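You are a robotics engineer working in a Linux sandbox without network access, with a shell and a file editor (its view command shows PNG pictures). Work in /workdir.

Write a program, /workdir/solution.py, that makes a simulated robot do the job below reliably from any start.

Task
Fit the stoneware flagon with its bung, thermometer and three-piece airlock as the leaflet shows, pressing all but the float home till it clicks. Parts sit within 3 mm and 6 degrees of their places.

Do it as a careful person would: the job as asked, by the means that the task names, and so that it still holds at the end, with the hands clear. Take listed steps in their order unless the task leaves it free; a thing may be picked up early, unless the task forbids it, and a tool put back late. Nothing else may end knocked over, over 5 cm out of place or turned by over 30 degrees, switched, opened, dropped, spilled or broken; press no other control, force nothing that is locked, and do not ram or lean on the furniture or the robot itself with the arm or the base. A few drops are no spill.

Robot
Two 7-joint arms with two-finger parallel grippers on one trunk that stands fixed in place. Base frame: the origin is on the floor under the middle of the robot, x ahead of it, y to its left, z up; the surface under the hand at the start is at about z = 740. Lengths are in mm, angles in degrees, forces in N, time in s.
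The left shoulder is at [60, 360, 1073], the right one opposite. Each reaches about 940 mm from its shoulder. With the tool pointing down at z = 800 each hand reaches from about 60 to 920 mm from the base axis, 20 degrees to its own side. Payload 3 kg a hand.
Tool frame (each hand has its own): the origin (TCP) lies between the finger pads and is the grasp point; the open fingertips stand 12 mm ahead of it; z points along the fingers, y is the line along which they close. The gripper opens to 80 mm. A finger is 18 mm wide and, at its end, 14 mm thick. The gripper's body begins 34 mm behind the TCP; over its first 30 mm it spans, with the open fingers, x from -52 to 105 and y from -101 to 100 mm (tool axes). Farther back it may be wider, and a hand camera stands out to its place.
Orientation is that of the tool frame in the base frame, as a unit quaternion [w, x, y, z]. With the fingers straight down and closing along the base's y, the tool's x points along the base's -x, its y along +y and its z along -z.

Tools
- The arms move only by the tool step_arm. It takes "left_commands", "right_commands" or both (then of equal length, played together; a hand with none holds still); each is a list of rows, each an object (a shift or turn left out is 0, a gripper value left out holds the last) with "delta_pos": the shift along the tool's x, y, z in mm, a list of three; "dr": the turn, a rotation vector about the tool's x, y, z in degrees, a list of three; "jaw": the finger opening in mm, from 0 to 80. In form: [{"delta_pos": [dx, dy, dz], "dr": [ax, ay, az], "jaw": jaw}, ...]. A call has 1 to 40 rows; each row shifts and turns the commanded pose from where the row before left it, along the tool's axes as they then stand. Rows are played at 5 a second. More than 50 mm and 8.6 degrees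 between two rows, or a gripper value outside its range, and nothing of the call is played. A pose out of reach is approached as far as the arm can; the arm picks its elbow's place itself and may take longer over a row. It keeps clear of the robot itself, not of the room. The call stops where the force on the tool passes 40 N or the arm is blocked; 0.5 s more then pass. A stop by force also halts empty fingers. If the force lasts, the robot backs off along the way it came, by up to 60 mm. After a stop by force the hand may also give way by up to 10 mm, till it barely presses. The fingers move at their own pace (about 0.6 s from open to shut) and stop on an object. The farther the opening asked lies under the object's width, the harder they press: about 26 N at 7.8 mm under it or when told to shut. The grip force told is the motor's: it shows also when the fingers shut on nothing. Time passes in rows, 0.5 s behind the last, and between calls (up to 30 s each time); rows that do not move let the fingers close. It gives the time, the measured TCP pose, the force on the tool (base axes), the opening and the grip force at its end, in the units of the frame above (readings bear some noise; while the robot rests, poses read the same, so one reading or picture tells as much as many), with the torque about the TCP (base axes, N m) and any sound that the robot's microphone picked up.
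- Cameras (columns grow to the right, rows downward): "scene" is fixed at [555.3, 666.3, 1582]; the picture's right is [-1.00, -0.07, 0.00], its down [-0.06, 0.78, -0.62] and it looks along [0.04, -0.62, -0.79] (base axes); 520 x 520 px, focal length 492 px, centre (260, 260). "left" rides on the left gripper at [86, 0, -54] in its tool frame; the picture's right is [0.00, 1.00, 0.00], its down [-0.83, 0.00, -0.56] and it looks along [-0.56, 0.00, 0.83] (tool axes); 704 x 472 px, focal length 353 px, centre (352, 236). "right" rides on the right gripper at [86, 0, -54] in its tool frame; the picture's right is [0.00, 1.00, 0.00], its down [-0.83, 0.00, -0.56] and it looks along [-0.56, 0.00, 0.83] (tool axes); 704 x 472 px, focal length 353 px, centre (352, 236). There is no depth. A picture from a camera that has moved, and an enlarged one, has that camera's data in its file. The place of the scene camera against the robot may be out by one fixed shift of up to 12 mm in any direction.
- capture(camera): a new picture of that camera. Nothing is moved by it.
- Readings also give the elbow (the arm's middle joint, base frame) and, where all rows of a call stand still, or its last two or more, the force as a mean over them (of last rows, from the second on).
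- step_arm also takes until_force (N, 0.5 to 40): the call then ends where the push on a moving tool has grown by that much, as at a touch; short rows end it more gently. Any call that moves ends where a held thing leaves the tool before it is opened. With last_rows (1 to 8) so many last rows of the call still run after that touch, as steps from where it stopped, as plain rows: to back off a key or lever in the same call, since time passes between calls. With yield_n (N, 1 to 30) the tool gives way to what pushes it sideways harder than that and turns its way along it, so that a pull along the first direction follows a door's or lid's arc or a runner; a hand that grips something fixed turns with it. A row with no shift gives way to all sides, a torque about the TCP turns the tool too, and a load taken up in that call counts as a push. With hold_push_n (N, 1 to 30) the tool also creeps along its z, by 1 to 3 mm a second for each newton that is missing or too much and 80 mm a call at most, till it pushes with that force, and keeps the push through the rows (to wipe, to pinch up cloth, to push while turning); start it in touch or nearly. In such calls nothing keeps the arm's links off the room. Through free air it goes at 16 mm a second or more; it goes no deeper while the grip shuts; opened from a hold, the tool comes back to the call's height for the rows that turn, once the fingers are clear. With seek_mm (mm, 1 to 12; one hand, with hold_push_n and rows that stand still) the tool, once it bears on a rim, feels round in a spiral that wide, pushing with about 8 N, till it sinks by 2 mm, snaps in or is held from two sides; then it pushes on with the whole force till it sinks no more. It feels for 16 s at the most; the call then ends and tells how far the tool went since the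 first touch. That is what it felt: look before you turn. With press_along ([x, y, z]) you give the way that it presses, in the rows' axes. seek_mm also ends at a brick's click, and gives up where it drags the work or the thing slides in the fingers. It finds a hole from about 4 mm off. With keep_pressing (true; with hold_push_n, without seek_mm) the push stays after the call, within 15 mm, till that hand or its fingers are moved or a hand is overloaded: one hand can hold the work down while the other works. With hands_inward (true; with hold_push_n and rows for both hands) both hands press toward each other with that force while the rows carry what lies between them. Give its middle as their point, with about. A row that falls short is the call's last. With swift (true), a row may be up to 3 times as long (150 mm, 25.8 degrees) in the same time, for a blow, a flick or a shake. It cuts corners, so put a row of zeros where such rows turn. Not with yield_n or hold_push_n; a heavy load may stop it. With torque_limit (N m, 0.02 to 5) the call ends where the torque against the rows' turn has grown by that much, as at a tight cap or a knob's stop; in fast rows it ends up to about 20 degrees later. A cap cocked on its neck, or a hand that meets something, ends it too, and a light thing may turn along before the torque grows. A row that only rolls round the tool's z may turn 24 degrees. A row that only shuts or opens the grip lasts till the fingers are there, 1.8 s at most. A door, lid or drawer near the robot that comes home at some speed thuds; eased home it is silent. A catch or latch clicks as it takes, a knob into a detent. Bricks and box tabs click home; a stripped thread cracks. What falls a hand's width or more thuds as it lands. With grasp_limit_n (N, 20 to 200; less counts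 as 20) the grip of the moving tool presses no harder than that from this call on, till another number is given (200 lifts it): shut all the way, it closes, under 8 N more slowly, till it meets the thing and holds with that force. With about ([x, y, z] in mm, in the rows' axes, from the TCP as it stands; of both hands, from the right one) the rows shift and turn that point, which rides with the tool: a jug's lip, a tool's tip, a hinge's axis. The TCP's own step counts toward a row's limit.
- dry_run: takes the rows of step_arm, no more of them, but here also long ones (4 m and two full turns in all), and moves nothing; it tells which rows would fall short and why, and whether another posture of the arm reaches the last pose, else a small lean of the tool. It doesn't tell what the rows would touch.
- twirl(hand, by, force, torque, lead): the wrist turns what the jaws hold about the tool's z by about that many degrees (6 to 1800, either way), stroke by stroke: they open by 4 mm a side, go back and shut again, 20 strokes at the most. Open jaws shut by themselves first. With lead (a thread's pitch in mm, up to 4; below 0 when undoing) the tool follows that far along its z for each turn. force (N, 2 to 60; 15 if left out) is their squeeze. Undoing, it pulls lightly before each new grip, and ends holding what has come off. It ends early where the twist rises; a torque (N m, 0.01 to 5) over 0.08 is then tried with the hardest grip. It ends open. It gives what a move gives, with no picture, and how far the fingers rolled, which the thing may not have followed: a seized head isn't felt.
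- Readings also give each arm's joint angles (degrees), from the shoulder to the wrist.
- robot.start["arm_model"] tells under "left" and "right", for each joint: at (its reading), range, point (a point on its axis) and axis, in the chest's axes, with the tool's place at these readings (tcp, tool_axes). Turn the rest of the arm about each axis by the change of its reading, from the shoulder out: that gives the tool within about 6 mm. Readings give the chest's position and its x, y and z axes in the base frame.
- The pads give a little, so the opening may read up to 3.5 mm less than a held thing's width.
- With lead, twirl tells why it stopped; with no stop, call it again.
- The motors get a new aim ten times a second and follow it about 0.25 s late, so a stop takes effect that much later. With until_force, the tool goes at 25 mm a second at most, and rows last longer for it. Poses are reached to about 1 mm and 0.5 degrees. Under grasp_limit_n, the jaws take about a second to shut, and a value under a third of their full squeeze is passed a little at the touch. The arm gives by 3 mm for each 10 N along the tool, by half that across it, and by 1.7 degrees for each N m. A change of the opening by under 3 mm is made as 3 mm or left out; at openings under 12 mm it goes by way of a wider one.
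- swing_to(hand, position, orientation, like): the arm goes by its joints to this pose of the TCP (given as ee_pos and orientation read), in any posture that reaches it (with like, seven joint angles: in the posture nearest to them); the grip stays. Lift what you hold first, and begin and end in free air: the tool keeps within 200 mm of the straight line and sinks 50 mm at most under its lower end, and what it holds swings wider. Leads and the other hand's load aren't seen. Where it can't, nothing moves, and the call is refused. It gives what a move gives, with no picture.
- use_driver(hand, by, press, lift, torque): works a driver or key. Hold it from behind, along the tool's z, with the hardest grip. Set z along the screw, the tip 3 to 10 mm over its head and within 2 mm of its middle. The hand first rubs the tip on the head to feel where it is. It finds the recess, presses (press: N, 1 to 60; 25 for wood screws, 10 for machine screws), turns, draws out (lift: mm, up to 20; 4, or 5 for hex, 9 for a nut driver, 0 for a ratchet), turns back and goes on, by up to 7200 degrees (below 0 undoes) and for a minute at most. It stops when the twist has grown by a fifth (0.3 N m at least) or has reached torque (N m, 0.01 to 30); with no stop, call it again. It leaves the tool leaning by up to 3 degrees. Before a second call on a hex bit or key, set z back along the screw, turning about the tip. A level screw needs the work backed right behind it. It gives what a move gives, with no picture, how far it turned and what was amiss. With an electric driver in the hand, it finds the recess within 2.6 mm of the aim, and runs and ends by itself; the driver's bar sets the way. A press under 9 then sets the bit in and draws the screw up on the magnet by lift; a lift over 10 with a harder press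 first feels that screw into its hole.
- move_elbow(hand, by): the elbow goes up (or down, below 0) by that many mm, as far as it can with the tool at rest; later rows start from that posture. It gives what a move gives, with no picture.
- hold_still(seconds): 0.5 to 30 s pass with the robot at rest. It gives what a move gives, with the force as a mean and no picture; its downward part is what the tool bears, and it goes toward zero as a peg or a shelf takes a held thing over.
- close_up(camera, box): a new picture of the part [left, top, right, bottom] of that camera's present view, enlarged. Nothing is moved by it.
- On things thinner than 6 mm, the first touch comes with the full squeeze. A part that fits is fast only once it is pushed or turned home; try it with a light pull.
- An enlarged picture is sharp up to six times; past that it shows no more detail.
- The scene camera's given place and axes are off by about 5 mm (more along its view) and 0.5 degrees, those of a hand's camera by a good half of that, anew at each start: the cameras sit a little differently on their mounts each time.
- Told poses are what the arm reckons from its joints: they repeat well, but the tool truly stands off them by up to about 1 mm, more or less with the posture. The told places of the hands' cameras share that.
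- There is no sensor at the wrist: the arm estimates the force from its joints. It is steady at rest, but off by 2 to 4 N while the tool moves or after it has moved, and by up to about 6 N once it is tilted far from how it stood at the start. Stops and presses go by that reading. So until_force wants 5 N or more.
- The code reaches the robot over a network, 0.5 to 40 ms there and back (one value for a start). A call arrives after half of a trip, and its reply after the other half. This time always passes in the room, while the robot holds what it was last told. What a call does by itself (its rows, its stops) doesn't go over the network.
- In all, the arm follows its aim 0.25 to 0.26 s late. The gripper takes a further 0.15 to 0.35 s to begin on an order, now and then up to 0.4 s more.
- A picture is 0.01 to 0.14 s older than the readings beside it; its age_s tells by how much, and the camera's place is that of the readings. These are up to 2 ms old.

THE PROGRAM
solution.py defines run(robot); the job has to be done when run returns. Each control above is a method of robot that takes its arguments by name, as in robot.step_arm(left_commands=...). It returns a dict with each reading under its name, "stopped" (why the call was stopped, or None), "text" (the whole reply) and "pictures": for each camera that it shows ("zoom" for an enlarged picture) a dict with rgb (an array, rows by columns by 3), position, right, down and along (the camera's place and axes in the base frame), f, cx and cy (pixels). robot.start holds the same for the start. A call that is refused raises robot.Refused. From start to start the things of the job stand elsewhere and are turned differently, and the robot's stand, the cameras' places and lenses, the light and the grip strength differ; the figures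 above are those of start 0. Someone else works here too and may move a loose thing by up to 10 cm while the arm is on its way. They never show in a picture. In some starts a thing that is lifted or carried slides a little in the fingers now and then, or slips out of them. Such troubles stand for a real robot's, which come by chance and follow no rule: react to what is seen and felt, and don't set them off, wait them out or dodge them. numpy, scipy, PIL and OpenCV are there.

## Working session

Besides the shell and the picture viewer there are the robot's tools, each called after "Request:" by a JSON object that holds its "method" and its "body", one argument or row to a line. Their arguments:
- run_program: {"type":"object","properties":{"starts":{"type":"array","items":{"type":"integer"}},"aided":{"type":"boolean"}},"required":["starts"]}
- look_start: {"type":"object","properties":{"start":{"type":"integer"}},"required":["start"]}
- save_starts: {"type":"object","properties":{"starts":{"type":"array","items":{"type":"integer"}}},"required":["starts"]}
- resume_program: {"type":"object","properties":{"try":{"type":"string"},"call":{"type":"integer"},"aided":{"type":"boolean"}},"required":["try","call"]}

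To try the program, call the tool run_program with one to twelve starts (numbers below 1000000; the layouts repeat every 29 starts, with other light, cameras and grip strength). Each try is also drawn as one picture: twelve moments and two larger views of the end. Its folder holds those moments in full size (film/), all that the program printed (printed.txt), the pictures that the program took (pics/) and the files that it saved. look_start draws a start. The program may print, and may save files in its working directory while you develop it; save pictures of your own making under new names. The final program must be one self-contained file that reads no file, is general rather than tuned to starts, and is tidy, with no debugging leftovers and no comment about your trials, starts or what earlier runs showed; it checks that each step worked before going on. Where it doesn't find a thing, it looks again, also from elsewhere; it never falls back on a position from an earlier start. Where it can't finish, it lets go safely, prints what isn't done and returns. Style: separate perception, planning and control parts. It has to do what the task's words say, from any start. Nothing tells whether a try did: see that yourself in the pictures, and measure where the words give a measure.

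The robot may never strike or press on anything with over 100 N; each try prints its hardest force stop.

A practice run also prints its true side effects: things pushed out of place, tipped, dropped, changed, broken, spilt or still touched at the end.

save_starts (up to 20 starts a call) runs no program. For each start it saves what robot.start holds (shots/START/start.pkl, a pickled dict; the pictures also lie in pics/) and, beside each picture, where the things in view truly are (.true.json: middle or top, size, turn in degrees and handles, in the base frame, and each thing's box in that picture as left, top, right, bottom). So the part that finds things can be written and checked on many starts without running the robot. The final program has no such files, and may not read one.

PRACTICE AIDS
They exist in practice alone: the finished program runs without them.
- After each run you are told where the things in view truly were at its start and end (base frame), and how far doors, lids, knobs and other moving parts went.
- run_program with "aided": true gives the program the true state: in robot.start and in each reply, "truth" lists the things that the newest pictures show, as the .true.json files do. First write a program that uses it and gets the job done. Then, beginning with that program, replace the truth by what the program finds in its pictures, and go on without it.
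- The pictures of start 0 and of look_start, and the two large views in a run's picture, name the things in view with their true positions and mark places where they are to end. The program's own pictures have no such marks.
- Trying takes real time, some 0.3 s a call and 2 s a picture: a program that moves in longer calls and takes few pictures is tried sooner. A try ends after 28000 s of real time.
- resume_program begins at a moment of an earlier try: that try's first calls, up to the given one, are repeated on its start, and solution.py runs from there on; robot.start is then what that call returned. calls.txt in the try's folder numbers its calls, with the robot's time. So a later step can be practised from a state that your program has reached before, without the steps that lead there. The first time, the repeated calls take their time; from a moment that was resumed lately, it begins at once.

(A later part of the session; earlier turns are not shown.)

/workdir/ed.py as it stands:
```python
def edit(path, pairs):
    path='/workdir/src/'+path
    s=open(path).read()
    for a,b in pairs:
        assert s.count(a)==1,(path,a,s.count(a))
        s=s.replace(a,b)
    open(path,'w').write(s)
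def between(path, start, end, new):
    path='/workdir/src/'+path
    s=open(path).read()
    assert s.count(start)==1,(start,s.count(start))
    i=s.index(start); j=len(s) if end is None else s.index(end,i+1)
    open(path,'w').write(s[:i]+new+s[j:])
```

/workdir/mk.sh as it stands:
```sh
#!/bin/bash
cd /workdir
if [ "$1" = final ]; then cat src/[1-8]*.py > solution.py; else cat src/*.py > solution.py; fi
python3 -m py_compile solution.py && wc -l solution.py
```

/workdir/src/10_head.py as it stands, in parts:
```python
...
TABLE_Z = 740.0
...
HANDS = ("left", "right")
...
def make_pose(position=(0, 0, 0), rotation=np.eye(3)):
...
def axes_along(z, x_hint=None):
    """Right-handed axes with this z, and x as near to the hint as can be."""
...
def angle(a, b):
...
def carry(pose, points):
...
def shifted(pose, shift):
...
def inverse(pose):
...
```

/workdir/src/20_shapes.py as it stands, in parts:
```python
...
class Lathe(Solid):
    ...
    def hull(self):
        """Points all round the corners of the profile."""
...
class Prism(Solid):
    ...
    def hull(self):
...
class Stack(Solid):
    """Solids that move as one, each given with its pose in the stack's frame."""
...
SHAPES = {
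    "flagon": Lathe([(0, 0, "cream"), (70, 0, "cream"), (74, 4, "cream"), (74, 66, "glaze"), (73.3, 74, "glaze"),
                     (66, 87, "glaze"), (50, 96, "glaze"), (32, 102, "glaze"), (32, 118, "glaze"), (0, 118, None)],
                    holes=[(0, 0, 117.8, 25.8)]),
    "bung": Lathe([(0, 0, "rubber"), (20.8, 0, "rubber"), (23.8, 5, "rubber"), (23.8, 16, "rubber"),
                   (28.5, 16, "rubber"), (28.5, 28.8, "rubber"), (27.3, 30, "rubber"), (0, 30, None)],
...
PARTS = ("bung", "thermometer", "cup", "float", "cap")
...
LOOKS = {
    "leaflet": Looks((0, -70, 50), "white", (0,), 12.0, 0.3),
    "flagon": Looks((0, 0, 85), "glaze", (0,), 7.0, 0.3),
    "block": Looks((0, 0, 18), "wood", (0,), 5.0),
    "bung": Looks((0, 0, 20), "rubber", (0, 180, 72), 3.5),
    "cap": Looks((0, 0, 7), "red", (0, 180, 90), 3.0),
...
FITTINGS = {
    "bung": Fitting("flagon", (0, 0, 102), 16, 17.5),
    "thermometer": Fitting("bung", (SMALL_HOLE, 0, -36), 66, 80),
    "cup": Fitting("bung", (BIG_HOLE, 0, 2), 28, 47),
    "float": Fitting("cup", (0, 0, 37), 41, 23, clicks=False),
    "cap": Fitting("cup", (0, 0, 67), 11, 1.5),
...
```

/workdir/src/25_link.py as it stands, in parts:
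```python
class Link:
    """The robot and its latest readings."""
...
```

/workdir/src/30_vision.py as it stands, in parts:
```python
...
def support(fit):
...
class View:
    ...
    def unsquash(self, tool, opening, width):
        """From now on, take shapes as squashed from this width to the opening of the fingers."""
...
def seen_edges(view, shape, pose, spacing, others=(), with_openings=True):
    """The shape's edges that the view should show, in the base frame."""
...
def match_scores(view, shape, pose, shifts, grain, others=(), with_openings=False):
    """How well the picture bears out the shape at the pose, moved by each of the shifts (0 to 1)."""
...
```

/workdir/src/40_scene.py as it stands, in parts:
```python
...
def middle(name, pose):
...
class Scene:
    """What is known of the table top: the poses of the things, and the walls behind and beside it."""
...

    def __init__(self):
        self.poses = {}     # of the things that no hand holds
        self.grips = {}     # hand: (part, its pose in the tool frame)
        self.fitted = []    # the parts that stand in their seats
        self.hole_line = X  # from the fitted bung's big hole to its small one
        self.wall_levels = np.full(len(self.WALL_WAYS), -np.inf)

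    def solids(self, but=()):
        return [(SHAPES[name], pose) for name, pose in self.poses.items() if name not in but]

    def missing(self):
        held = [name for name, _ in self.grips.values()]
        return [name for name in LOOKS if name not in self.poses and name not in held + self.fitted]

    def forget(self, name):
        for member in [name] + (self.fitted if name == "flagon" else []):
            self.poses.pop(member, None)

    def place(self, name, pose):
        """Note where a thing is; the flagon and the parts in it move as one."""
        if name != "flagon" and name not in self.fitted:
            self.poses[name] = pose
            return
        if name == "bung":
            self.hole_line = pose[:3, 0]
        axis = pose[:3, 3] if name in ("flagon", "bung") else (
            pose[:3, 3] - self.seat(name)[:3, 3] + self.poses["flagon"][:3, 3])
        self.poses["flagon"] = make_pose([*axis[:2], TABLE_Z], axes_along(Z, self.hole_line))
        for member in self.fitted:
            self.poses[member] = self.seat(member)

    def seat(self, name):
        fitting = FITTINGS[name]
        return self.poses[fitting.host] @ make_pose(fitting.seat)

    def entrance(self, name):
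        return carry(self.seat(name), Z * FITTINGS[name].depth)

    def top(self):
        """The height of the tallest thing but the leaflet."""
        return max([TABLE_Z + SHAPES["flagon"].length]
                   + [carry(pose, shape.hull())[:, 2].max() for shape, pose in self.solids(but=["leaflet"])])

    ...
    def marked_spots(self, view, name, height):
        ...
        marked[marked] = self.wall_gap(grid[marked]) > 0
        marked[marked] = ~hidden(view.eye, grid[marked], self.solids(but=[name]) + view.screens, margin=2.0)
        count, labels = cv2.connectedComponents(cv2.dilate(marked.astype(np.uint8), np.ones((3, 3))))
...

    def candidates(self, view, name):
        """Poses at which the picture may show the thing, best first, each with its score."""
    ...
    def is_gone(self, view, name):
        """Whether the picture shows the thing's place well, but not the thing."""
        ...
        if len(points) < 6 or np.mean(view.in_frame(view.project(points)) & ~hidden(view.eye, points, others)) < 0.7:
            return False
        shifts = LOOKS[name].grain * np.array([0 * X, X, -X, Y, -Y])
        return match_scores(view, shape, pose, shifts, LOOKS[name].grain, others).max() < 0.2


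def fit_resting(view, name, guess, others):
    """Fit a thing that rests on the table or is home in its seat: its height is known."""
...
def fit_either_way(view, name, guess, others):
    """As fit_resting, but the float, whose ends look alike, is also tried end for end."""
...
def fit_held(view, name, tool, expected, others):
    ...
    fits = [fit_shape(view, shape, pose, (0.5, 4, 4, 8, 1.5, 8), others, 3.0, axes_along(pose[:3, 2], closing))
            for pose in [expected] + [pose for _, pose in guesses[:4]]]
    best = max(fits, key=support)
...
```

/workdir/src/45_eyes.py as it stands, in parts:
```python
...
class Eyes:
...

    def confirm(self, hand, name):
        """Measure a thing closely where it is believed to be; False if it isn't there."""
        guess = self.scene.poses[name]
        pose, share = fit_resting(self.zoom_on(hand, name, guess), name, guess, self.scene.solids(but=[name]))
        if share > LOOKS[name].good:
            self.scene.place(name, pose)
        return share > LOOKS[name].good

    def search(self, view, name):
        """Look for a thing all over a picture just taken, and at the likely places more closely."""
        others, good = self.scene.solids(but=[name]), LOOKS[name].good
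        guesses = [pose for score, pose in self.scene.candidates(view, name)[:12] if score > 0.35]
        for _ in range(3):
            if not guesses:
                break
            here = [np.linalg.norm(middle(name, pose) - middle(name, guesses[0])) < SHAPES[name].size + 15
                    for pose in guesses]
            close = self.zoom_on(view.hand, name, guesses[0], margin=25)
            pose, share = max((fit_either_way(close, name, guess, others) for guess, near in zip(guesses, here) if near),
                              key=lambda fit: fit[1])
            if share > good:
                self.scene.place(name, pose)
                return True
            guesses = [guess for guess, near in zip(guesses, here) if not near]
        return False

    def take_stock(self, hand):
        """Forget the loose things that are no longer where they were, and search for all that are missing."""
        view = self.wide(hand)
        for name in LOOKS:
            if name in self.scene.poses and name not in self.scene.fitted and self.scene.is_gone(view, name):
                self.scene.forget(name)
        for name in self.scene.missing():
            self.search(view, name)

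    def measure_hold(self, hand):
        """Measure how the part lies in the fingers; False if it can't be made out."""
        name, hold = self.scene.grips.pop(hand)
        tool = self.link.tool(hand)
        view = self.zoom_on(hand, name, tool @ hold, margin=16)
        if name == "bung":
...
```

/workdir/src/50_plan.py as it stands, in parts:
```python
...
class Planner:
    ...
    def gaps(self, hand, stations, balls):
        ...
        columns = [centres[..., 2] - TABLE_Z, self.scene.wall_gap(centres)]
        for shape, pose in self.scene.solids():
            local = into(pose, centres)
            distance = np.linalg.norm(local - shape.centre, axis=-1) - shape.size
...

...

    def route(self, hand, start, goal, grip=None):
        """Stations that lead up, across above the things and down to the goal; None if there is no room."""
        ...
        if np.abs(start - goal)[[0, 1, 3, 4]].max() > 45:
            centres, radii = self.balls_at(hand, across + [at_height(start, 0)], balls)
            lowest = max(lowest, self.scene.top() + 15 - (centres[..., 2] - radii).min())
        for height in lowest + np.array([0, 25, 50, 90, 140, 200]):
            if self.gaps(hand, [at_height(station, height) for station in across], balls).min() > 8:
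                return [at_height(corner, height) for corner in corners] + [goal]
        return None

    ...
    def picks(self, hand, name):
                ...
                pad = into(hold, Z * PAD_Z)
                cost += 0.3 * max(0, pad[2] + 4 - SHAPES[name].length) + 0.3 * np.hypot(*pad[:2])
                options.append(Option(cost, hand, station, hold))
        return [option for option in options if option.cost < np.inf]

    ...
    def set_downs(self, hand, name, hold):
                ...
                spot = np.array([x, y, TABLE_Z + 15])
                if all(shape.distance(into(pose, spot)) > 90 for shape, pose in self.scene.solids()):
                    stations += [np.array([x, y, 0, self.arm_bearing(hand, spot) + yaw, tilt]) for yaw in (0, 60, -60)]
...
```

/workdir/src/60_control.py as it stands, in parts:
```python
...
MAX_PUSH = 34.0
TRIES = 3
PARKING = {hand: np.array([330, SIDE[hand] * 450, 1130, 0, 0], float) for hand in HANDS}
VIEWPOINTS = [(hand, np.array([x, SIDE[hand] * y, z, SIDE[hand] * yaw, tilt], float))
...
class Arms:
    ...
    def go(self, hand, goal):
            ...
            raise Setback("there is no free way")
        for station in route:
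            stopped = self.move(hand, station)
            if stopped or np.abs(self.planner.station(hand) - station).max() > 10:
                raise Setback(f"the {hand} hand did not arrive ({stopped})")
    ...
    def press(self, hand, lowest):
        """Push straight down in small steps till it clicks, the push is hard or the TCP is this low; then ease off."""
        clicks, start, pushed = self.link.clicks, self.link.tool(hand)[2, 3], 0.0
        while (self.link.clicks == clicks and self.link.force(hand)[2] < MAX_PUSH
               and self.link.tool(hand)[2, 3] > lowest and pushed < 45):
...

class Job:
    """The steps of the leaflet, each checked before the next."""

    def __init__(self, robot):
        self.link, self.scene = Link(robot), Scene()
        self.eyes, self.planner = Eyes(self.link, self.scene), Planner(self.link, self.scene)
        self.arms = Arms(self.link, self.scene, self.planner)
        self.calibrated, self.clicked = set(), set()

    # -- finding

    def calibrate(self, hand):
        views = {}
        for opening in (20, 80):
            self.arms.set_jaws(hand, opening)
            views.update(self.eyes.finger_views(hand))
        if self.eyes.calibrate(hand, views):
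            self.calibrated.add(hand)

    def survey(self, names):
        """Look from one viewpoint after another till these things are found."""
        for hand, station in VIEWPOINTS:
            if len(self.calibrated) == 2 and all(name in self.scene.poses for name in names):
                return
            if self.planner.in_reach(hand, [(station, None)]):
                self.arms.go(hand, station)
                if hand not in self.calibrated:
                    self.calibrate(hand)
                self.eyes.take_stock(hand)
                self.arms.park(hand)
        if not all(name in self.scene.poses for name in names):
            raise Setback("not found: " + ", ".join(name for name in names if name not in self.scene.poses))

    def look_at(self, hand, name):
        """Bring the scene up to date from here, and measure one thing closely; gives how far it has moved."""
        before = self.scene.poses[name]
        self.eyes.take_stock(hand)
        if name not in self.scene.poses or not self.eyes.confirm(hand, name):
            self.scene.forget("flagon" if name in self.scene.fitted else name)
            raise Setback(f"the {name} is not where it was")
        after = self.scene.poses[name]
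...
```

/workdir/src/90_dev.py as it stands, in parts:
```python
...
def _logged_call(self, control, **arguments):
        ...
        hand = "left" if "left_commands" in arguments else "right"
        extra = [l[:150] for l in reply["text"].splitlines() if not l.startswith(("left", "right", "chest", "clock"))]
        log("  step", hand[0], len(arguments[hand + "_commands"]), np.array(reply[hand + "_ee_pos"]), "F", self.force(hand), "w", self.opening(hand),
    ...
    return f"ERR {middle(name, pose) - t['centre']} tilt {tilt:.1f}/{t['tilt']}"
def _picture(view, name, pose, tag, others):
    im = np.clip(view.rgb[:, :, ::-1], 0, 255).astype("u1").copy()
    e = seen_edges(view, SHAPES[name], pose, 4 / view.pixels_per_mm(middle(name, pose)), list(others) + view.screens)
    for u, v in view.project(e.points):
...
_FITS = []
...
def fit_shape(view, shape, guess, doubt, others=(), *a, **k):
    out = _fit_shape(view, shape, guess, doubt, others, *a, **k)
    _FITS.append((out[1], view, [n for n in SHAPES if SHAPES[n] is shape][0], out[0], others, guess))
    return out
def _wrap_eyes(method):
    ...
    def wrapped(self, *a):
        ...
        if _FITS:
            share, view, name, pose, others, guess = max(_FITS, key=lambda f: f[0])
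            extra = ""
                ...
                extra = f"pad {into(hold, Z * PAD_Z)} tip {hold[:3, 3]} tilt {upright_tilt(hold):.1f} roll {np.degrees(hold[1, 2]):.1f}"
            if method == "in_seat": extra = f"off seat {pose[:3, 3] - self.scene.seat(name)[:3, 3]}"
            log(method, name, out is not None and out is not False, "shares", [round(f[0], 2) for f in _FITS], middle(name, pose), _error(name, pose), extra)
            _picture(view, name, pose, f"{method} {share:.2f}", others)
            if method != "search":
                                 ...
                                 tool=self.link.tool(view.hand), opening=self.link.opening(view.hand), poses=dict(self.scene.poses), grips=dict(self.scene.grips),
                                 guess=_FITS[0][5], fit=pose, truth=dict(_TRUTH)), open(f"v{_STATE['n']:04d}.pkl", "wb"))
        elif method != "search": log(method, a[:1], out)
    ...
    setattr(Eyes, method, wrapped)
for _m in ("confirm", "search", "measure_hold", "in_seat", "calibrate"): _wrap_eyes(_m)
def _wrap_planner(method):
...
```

View /workdir/v/m.png

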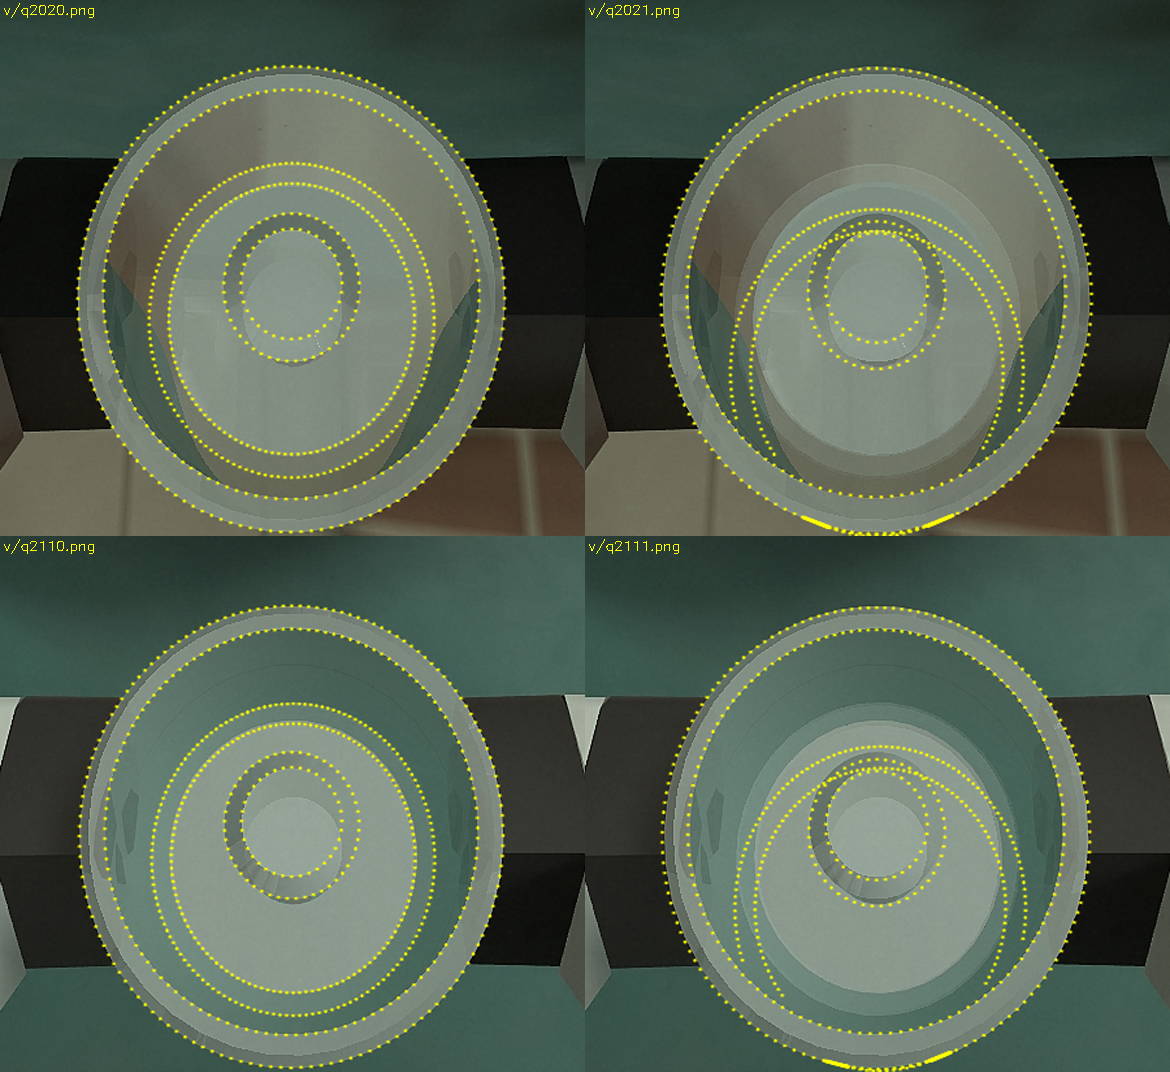

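```bash
cd /workdir && python3 - <<'E'
import sys; sys.path.insert(0,'/workdir')
from ed import *
between('40_scene.py','    def __init__(self):','    def seat(self, name):','''    def __init__(self):
        self.poses = {}     # of the things that no hand holds
        self.lost = {}      # where things that are being searched for were last seen
        self.grips = {}     # hand: (part, its pose in the tool frame)
        self.fitted = []    # the parts that are home
        self.hole_line = X  # from the fitted bung's big hole to its small one
        self.wall_levels = np.full(len(self.WALL_WAYS), -np.inf)

    def solids(self, but=()):
        return [(SHAPES[name], pose) for name, pose in self.poses.items() if name not in but]

    def obstacles(self):
        return self.solids() + [(SHAPES[name], pose) for name, pose in self.lost.items()]

    def holder(self, name):
        return next((hand for hand, grip in self.grips.items() if grip[0] == name), None)

    def missing(self):
        return [name for name in LOOKS if name not in self.poses and name not in self.fitted and not self.holder(name)]

    def group(self, name):
        """The things that move with this one."""
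        return [name] + (self.fitted if name == "flagon" else [])

    def assembly(self):
        return Stack([(SHAPES[name], inverse(self.poses["flagon"]) @ self.poses[name]) for name in self.fitted])

    def forget(self, name):
        self.lost.update({member: self.poses.pop(member) for member in self.group(name) if member in self.poses})

    def place(self, name, pose):
        if name == "flagon":
            pose = make_pose([*pose[:2, 3], TABLE_Z], axes_along(Z, self.hole_line))
        for member in self.group(name):
            self.poses[member] = pose if member == name else self.seat(member)
            self.lost.pop(member, None)

    def turn_holes(self, hole_line):
        self.hole_line = hole_line
        self.place("flagon", self.poses["flagon"])

    def off_seat(self, name):
        """How far a part stands beside its seat and above it, and how far it leans."""
        pose = self.poses[name]
        offset = middle(name, pose) - middle(name, self.seat(name))
        return float(np.hypot(*offset[:2])), float(offset[2]), angle(pose[:3, 2], Z)

''')
edit('40_scene.py',[
('''for shape, pose in self.solids(but=["leaflet"])])''','''for shape, pose in self.obstacles()
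                      if shape is not SHAPES["leaflet"]])'''),
('''self.solids(but=[name]) + view.screens, margin=2.0)''','''self.solids(but=self.group(name)) + view.screens, 2.0)'''),
("< 0.7:\n            return False","< 0.5:\n            return False"),
('''        return match_scores(view, shape, pose, shifts, LOOKS[name].grain, others).max() < 0.2''','''        return match_scores(view, shape, pose, shifts, LOOKS[name].grain, others).max() < 0.15'''),
("guesses[:4]]]","guesses[:6]]]"),
])
between('45_eyes.py','    def confirm(self',None,'''    def confirm(self, hand, name):
        """Measure a thing closely where it is believed to be; False if it isn't there."""
        guess, others = self.scene.poses[name], self.scene.solids(but=[name])
        if name == "flagon" and self.scene.fitted:
            return self.confirm_assembly(hand)
        fit = fit_resting(self.zoom_on(hand, name, guess), name, guess, others)
        if fit.share > LOOKS[name].good:
            self.scene.place(name, fit.pose)
        return fit.share > LOOKS[name].good

    def confirm_assembly(self, hand):
        """Measure the flagon's place and turn by the parts that stand in it."""
        stack, guess = self.scene.assembly(), self.scene.poses["flagon"]
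        points = carry(guess, stack.hull())
        view = self.zoom(hand, points[points[:, 2] > TABLE_Z + SHAPES["flagon"].length - 1], 8)
        fit = fit_shape(view, stack, guess, (8, 8, 0.05, 0.05, 0.05, 10), self.scene.solids(but=self.scene.fitted), 5.0)
        found = fit.share > 0.45 and fit.count > 60
        if found:
            self.scene.hole_line = fit.pose[:3, 0]
            self.scene.place("flagon", fit.pose)
        return found

    def search(self, view, name):
        """Look for a thing all over a picture just taken, and at the likely places more closely."""
        others, good = self.scene.solids(but=[name]), LOOKS[name].good
        guesses = [pose for score, pose in self.scene.candidates(view, name)[:12] if score > 0.35]
        for _ in range(3):
            if not guesses:
                break
            here = [np.linalg.norm(middle(name, pose) - middle(name, guesses[0])) < SHAPES[name].size + 15
                    for pose in guesses]
            close = self.zoom_on(view.hand, name, guesses[0], margin=25)
            fit = max((fit_either_way(close, name, guess, others) for guess in itertools.compress(guesses, here)),
                      key=lambda fit: fit.share)
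            if fit.share > good:
                self.scene.place(name, fit.pose)
                return True
            guesses = [guess for guess, near in zip(guesses, here) if not near]
        return False

    def take_stock(self, hand):
        """Forget the things that are no longer where they were, and search for all that are missing."""
        view = self.wide(hand)
        for name in LOOKS:
            if name in self.scene.poses and name not in self.scene.fitted and self.scene.is_gone(view, name):
                self.scene.forget(name)
        for name in self.scene.missing():
            self.search(view, name)
        return view

    def track(self, hand, name):
        """Take stock, and measure one thing closely wherever in the view it now is; False if it isn't found."""
        view = self.take_stock(hand)
        if name not in self.scene.poses:
            return False
        if not self.confirm(hand, name):
            self.scene.forget(name)
            if not (self.search(view, name) and self.confirm(hand, name)):
                self.scene.forget(name)
        return name in self.scene.poses

    def measure_hold(self, hand):
        """Measure how the part lies in the fingers; False if it can't be made out."""
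        name, hold = self.scene.grips.pop(hand)
        tool = self.link.tool(hand)
        view = self.zoom_on(hand, name, tool @ hold, margin=16)
        if name == "bung":
            view.unsquash(tool, self.link.opening(hand), 2 * SHAPES[name].radius)
        fit = fit_held(view, name, tool, tool @ hold, self.scene.solids())
        self.scene.grips[hand] = name, inverse(tool) @ fit.pose if fit.share > 0.45 else hold
        return fit.share > 0.45

    def find_at_seat(self, hand, name):
        """Look for a part at its seat, home or not; False if it isn't there."""
        seat, depth = self.scene.seat(name), FITTINGS[name].depth
        view = self.zoom_on(hand, name, shifted(seat, Z * 4), margin=12)
        others = self.scene.solids(but=[name, "cup" if name == "float" else name])
        fit = max((fit_shape(view, SHAPES[name], shifted(seat, Z * height), (0.5, 0.5, 4, 2, 2, 10), others, 3.0)
                   for height in np.arange(0, min(depth, 30), 4.0)), key=support)
        if fit.share > 0.4:
            self.scene.place(name, fit.pose)
        return fit.share > 0.4


''')
edit('50_plan.py',[
("        for shape, pose in self.scene.solids():\n            local","        for shape, pose in self.scene.obstacles():\n            local"),
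('''    def route(self, hand''','''    def clear_height(self, hand, stations, balls):
        """The height from which the hand passes above all things at these stations."""
        centres, radii = self.balls_at(hand, [at_height(station, 0) for station in stations], balls)
        return self.scene.top() + 15 - (centres[..., 2] - radii).min()

    def route(self, hand'''),
('''            centres, radii = self.balls_at(hand, across + [at_height(start, 0)], balls)
            lowest = max(lowest, self.scene.top() + 15 - (centres[..., 2] - radii).min())
''','''            lowest = max(lowest, self.clear_height(hand, across + [start], balls))
'''),
('''                return [at_height(corner, height) for corner in corners] + [goal]''',
'''                above = at_height(goal, np.clip(self.clear_height(hand, [goal], balls), goal[2], height))
                return [at_height(corner, height) for corner in corners] + [above, goal]'''),
("> 90 for shape, pose in self.scene.solids())","> 90 for shape, pose in self.scene.obstacles())"),
("            scene.forget(name)\n","            del scene.poses[name]\n"),
('''0.3 * np.hypot(*pad[:2])
''','''0.3 * np.hypot(*pad[:2])
                cost += max(0, 16 - angle(CAMERA - carry(hold, Z * SHAPES[name].length), hold[:3, 2])) / 4
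'''),
])
E
python3 - <<'E'
import sys; sys.path.insert(0,'/workdir')
from ed import *
edit('60_control.py',[
('''        for station in route:
            stopped = self.move(hand, station)
''','''        for station in route:
            stopped = self.move(hand, station, **({"until_force": 12} if station is goal else {}))
'''),
("TRIES = 3","TRIES = 4"),
])
between('60_control.py','class Job:',None,'''class Job:
    """The steps of the leaflet, each checked before the next."""

    def __init__(self, robot):
        self.link, self.scene = Link(robot), Scene()
        self.eyes, self.planner = Eyes(self.link, self.scene), Planner(self.link, self.scene)
        self.arms = Arms(self.link, self.scene, self.planner)
        self.calibrated = set()

    # -- finding

    def calibrate(self, hand):
        views = {}
        for opening in (20, 80):
            self.arms.set_jaws(hand, opening)
            views.update(self.eyes.finger_views(hand))
        if self.eyes.calibrate(hand, views):
            self.calibrated.add(hand)

    def survey(self, names):
        """Look from one viewpoint after another till these things are found."""
        for hand, station in VIEWPOINTS:
            if len(self.calibrated) == 2 and all(name in self.scene.poses for name in names):
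                return
            self.arms.park(OTHER[hand])
            if hand not in self.scene.grips and self.planner.in_reach(hand, [(station, None)]):
                self.arms.go(hand, station)
                if hand not in self.calibrated:
                    self.calibrate(hand)
                self.eyes.take_stock(hand)
        if not all(name in self.scene.poses for name in names):
            raise Setback("not found: " + ", ".join(name for name in names if name not in self.scene.poses))

    def visit(self, option):
        """Bring a hand to the station from which it looks at its work, with the other one out of the way."""
        self.arms.park(OTHER[option.hand])
        self.arms.go(option.hand, option.look)

    def track(self, hand, name):
        """Measure a thing closely from here; gives how far it is from where it was believed to be."""
        before = self.scene.poses[name]
        if not self.eyes.track(hand, name):
            raise Setback(f"the {name} is not where it was")
        after = self.scene.poses[name]
        return np.linalg.norm(after[:3, 3] - before[:3, 3]) + angle(after[:3, 2], before[:3, 2])

    # -- picking up and putting down

    def pick_up(self, name, pick):
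        hand = pick.hand
        self.visit(pick)
        self.arms.set_jaws(hand, GRIP_WIDTHS[name] + 20)
        if self.track(hand, name) > 15:
            raise Setback(f"the {name} has moved")
        station = self.planner.grasp(name, *pick.station[3:])
        if self.planner.gaps(hand, [station], hand_balls([self.link.opening(hand)])).min() < 0:
            raise Setback(f"something is in the way of the {name}")
        self.arms.go(hand, station + 3 * UP)
        if not self.eyes.confirm(hand, name):
            self.scene.forget(name)
            raise Setback(f"the {name} is not between the fingers")
        station = self.planner.grasp(name, *station[3:])
        if np.abs(station - self.planner.station(hand)).max() > 9:
            raise Setback(f"the fingers did not get round the {name}")
        self.arms.bring(hand, np.zeros(3), station[:3], until_force=8)
        self.arms.set_jaws(hand, 0)
        hold = inverse(self.link.tool(hand)) @ self.scene.poses.pop(name)
        if self.link.opening(hand) < 0.7 * GRIP_WIDTHS[name]:
            raise Setback(f"the fingers missed the {name}")
        self.scene.grips[hand] = name, centred(hold)
        self.link.clicks = 0
        self.arms.shift(hand, Z * (45 if name == "thermometer" else 30), step=12.0)
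        self.check_hold(hand)

    def check_hold(self, hand):
        if not self.eyes.measure_hold(hand):
            raise Setback(f"the {self.scene.grips[hand][0]} can't be made out in the fingers")
        return self.scene.grips[hand][1]

    def let_go(self, hand):
        name = self.scene.grips.pop(hand)[0]
        self.arms.set_jaws(hand, GRIP_WIDTHS[name] + 10)

    def set_down(self, hand):
        name, place = self.scene.grips[hand][0], self.planner.set_down_held(hand)
        if place is None:
            raise Setback(f"there is no room to put the {name} down")
        self.arms.park(OTHER[hand])
        self.arms.go(hand, place.station + 25 * UP)
        self.arms.bring(hand, np.zeros(3), place.station[:3] - 2 * Z, step=3.0, until_force=6)
        self.let_go(hand)
        self.arms.shift(hand, 120 * Z, step=15.0)
        self.arms.set_jaws(hand, 80)
        self.eyes.take_stock(hand)

    # -- fitting

    def enter(self, hand, name, short):
        """Lead the held part into its seat till it is so far short of home or meets resistance."""
        depth = FITTINGS[name].depth
        for along, across in FEELS:
            hold = self.check_hold(hand)
            if angle((self.link.tool(hand) @ hold)[:3, 2], Z) > 15:
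                raise Setback(f"the {name} has swung in the fingers")
            closing = self.link.tool(hand)[:3, 1]
            entrance = self.scene.entrance(name) + along * np.cross(closing, Z) + across * closing
            self.arms.set_upright(hand, hold, entrance + 12 * Z)
            for height in (7, 2.5):
                self.arms.bring(hand, hold[:3, 3], entrance + height * Z)
            self.arms.bring(hand, hold[:3, 3], entrance - (depth - short) * Z, step=2.5, until_force=6)
            if entrance[2] - carry(self.link.tool(hand), hold[:3, 3])[2] > depth - short - 5:
                return
            self.arms.bring(hand, hold[:3, 3], entrance + 12 * Z)
        raise Setback(f"the {name} does not go in")

    def insert(self, hand):
        """Fit the part that the hand holds, and press it home as far as the grip allows."""
        name = self.scene.grips[hand][0]
        for _ in range(4):
            self.survey(["flagon"])
            place = self.planner.place_held(hand)
            if place is None:
                return self.set_down(hand)
            self.visit(place)
            moved, hold = self.track(hand, "flagon"), self.check_hold(hand)
            if moved < 8 and np.abs(hold - place.hold)[:3, 3].max() + abs(upright_tilt(hold) - place.station[4]) < 5:
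                break
        self.arms.go(hand, station_at(self.scene.entrance(name) + 20 * Z, hold[:3, 3], place.station[3],
                                      upright_tilt(hold)))
        if self.scene.is_gone(self.eyes.wide(hand), "flagon"):
            self.scene.forget("flagon")
            raise Setback("the flagon has moved")
        self.enter(hand, name, place.short)
        if FITTINGS[name].clicks and place.short == 0:
            tool = self.link.tool(hand)
            left = carry(tool, self.scene.grips[hand][1][:3, 3])[2] - self.scene.seat(name)[2, 3]
            self.arms.press(hand, tool[2, 3] - left - 3.0)
        self.let_go(hand)
        self.arms.shift(hand, 40 * Z, step=10.0)
        self.inspect(name, place)

    def tamp(self, name):
        """Press a part that stands in its seat home with the fingertips."""
        opening = 18 if name == "cup" else 0
        place = self.planner.tamp(name, opening)
        if place is None:
            raise Setback(f"the top of the {name} is out of reach")
        hand, tip, seat = place.hand, place.hold[:3, 3], self.scene.seat(name)[:3, 3]
        self.visit(place)
        if self.track(hand, "flagon") > 8:
            raise Setback("the flagon has moved")
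        self.arms.set_jaws(hand, opening)
        self.arms.go(hand, station_at(seat + Z * (self.scene.off_seat(name)[1] + 12), tip, *place.station[3:]))
        self.arms.bring(hand, tip, seat, step=2.5, until_force=6)
        self.arms.press(hand, station_at(seat, tip, *place.station[3:])[2] - 4.0)
        self.arms.shift(hand, 40 * Z, step=10.0)
        self.inspect(name, place)

    def inspect(self, name, place):
        """Look at a part that has been fitted; it counts as home if it has clicked and stands true."""
        self.visit(place)
        self.arms.set_jaws(place.hand, 80)
        self.scene.poses.pop(name, None)
        if not self.eyes.find_at_seat(place.hand, name):
            raise Setback(f"the {name} is not in its seat")
        beside, above, lean = self.scene.off_seat(name)
        if beside < 3 and above < 3 and lean < 6 and (self.link.clicks or not FITTINGS[name].clicks):
            self.scene.fitted.append(name)
            self.scene.turn_holes(self.scene.poses["bung"][:3, 0])
            self.eyes.confirm(place.hand, "flagon")

    def attempt(self, name):
        """One try at a step of the leaflet, from whatever state the last one left."""
        if not self.scene.holder(name):
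            self.open_hands()
            self.survey(["flagon", name])
            beside, above, lean = self.scene.off_seat(name)
            if beside < 6 and above > -5 and lean < 12:
                return self.tamp(name)
            if name == "bung":
                self.scene.turn_holes(self.planner.hole_line_for_cup())
            pick = self.planner.pick_to_fit(name, HANDS) or self.planner.pick_to_move(name, HANDS)
            if pick is None:
                raise Setback(f"the {name} is out of reach")
            self.pick_up(name, pick)
        self.insert(self.scene.holder(name))

    def open_hands(self):
        for hand in HANDS:
            if self.link.opening(hand) < 75:
                self.arms.park(hand)
                self.arms.set_jaws(hand, 80)

    def fit(self, name):
        for _ in range(TRIES):
            try:
                self.attempt(name)
            except Setback as setback:
                print(f"{name}: {setback}")
            if name in self.scene.fitted:
                return True
        return False

    def finish(self):
        """Put down whatever is held, and take both hands away."""
        for hand in HANDS:
            try:
                if hand in self.scene.grips:
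                    self.set_down(hand)
                self.arms.park(hand)
            except Setback as setback:
                print(setback)

    def run(self):
        for hand in HANDS:
            self.arms.move(hand, PARKING[hand])
        try:
            self.survey(list(LOOKS))
        except Setback as setback:
            print(setback)
        done = list(itertools.takewhile(self.fit, PARTS))
        self.finish()
        print("All parts are fitted." if len(done) == len(PARTS) else "Not fitted: " + ", ".join(PARTS[len(done):]))


def run(robot):
    Job(robot).run()


''')
edit('60_control.py',[('''PARKING = {''','''UP = np.eye(5)[2]
OTHER = {"left": "right", "right": "left"}
PARKING = {'''),
("        clicks, start, pushed = self.link.clicks, self.link.tool(hand)[2, 3], 0.0\n        while (self.link.clicks == clicks and","        start, pushed = self.link.tool(hand)[2, 3], 0.0\n        while (not self.link.clicks and")])
edit('90_dev.py',[
("_FITS.append((out[1], view, [n for n in SHAPES if SHAPES[n] is shape][0], out[0], others, guess))","_FITS.append((out[1], view, ([n for n in SHAPES if SHAPES[n] is shape] + ['flagon'])[0], out[0], others, guess, shape, out))"),
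("share, view, name, pose, others, guess = max(_FITS, key=lambda f: f[0])","share, view, name, pose, others, guess, shape, fit = max(_FITS, key=(lambda f: f[0]) if method == 'search' else (lambda f: support(f[7])))"),
('''if method == "in_seat": extra = f"off seat {pose[:3, 3] - self.scene.seat(name)[:3, 3]}"''','''if method == "find_at_seat": extra = f"off seat {middle(name, pose) - middle(name, self.scene.seat(name))}"
            if isinstance(shape, Stack): extra = f"holes {bearing(pose[:3, 0]):.1f} true {_TRUTH.get('bung', {}).get('yaw')} " + _error("bung", pose @ make_pose(Z * 102))'''),
('''"shares", [round(f[0], 2) for f in _FITS],''','''"shares", [round(f[0], 2) for f in _FITS], "n", fit.count,'''),
('''_picture(view, name, pose, f"{method} {share:.2f}", others)''','''_picture(view, name, pose, f"{method} {share:.2f}", others, shape)'''),
("def _picture(view, name, pose, tag, others):","def _picture(view, name, pose, tag, others, shape):"),
("e = seen_edges(view, SHAPES[name], pose,","e = seen_edges(view, shape, pose,"),
('"in_seat", "calibrate"','"find_at_seat", "calibrate"'),
('''if not l.startswith(("left", "right", "chest", "clock"))]''','''if not l.startswith(("left", "right", "chest", "clock", "stops so far"))]'''),
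("guess=_FITS[0][5],","fitted=list(self.scene.fitted), guess=_FITS[0][5],"),
])
open('/workdir/src/90_dev.py','a').write('''_is_gone = Scene.is_gone
def _logged_gone(self, view, name):
    out = _is_gone(self, view, name)
    if out:
        log("GONE", name, _error(name, self.poses[name])); _picture(view, name, self.poses[name], "gone", [], SHAPES[name])
    return out
Scene.is_gone = _logged_gone
import os
_attempt = Job.attempt
def _saved_attempt(self, name):
    state = dict(scene=self.scene.__dict__, eyes={k: v for k, v in self.eyes.__dict__.items() if k not in ("link", "scene")},
                 reading={k: v for k, v in self.link.reading.items() if k != "pictures"}, clicks=self.link.clicks, n=_STATE["n"], calibrated=self.calibrated)
    pickle.dump(state, open(f"state{_STATE['n']:04d}_{name}.pkl", "wb"))
    log("ATTEMPT", name)
    return _attempt(self, name)
Job.attempt = _saved_attempt
_run = run
def run(robot):
    if not os.path.exists("/workdir/resume.pkl"):
        return _run(robot)
    state = pickle.load(open("/workdir/resume.pkl", "rb"))
    job = Job.__new__(Job)
    job.link, job.scene, job.eyes = Link(robot), Scene(), Eyes.__new__(Eyes)
    job.link.reading = {**state["reading"], **robot.start}; job.link.clicks = state["clicks"]
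    job.scene.__dict__.update(state["scene"]); job.eyes.__dict__.update(state["eyes"], link=job.link, scene=job.scene)
    job.planner = Planner(job.link, job.scene); job.arms = Arms(job.link, job.scene, job.planner); job.calibrated = state["calibrated"]
    _STATE["n"] = state["n"]
    if os.path.exists("/workdir/script.py"):
        return exec(open("/workdir/script.py").read(), {**globals(), "job": job})
    print(list(itertools.takewhile(job.fit, [name for name in PARTS if name not in job.scene.fitted])))
    job.finish()
''')
E
./mk.sh
```

```text
1792 solution.py
```

Request:
{"method": "run_program", "body": {
  "starts": [3],
  "aided": true
}}

```text
start 3: the program crashed; ended at 13 s after 11 calls; force stops 0; side effects: none; picture: runs/017_start3/film.png
truly, at the start (base frame, mm): stoneware flagon middle [498.0, 5.0, 799.0], turned -89.0 degrees; airlock float middle [787.0, 136.0, 759.0], turned 161.0 degrees; two-hole bung middle [691.0, 85.0, 755.0], turned 112.0 degrees; thermometer middle [671.0, -217.0, 800.0], turned -73.0 degrees; airlock cup middle [546.0, -260.0, 756.0], turned 20.0 degrees; airlock cap middle [566.0, 250.0, 747.0], turned 115.0 degrees; oak block middle [660.0, -182.0, 758.0], turned -73.0 degrees; leaflet middle [941.0, 123.0, 873.0], turned -87.0 degrees
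truly, at the end (base frame, mm): stoneware flagon middle [498.0, 5.0, 799.0], turned -89.0 degrees; airlock float middle [787.0, 136.0, 759.0], turned 161.0 degrees; two-hole bung middle [691.0, 85.0, 755.0], turned 112.0 degrees; thermometer middle [671.0, -217.0, 800.0], turned -73.0 degrees; airlock cup middle [546.0, -260.0, 756.0], turned 20.0 degrees; airlock cap middle [566.0, 250.0, 747.0], turned 115.0 degrees
Traceback (most recent call last):
  File "solution.py", line 1781, in run
    return _run(robot)
  File "solution.py", line 1673, in run
    Job(robot).run()
    ~~~~~~~~~~~~~~^^
  File "solution.py", line 1664, in run
    self.survey(list(LOOKS))
    ~~~~~~~~~~~^^^^^^^^^^^^^
  File "solution.py", line 1475, in survey
    self.calibrate(hand)
    ~~~~~~~~~~~~~~^^^^^^
  File "solution.py", line 1463, in calibrate
    if self.eyes.calibrate(hand, views):
       ~~~~~~~~~~~~~~~~~~~^^^^^^^^^^^^^
  File "solution.py", line 1730, in wrapped
    out = plain(self, *a)
  File "solution.py", line 898, in calibrate
    seen, share = fit_pose(finger_views, lambda view, pose: placed(finger_edges(finger_views[view]), pose), tool,
    ^^^^^^^^^^^
ValueError: too many values to unpack (expected 2)
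```

```bash
cd /workdir && sed -i 's/seen, share = fit_pose(finger_views/seen, share, _ = fit_pose(finger_views/' src/45_eyes.py && ./mk.sh
```

```text
1792 solution.py
```

Request:
{"method": "run_program", "body": {
  "starts": [3],
  "aided": true
}}

```text
start 3: the program ran to its end; ended at 337 s after 324 calls; force stops 0; side effects: none; picture: runs/018_start3/film.png
truly, at the start (base frame, mm): stoneware flagon middle [498.0, 5.0, 799.0], turned -89.0 degrees; airlock float middle [787.0, 136.0, 759.0], turned 161.0 degrees; two-hole bung middle [691.0, 85.0, 755.0], turned 112.0 degrees; thermometer middle [671.0, -217.0, 800.0], turned -73.0 degrees; airlock cup middle [546.0, -260.0, 756.0], turned 20.0 degrees; airlock cap middle [566.0, 250.0, 747.0], turned 115.0 degrees; oak block middle [660.0, -182.0, 758.0], turned -73.0 degrees; leaflet middle [941.0, 123.0, 873.0], turned -87.0 degrees
truly, at the end (base frame, mm): stoneware flagon middle [497.0, 5.0, 799.0], turned -89.0 degrees; airlock float middle [506.0, 12.0, 900.0], turned -139.0 degrees; two-hole bung middle [497.0, 5.0, 857.0], turned -141.0 degrees; thermometer middle [484.0, -6.0, 863.0], turned -71.0 degrees; airlock cup middle [506.0, 13.0, 883.0], turned -88.0 degrees; airlock cap middle [506.0, 13.0, 919.0], turned 146.0 degrees
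All parts are fitted.
```

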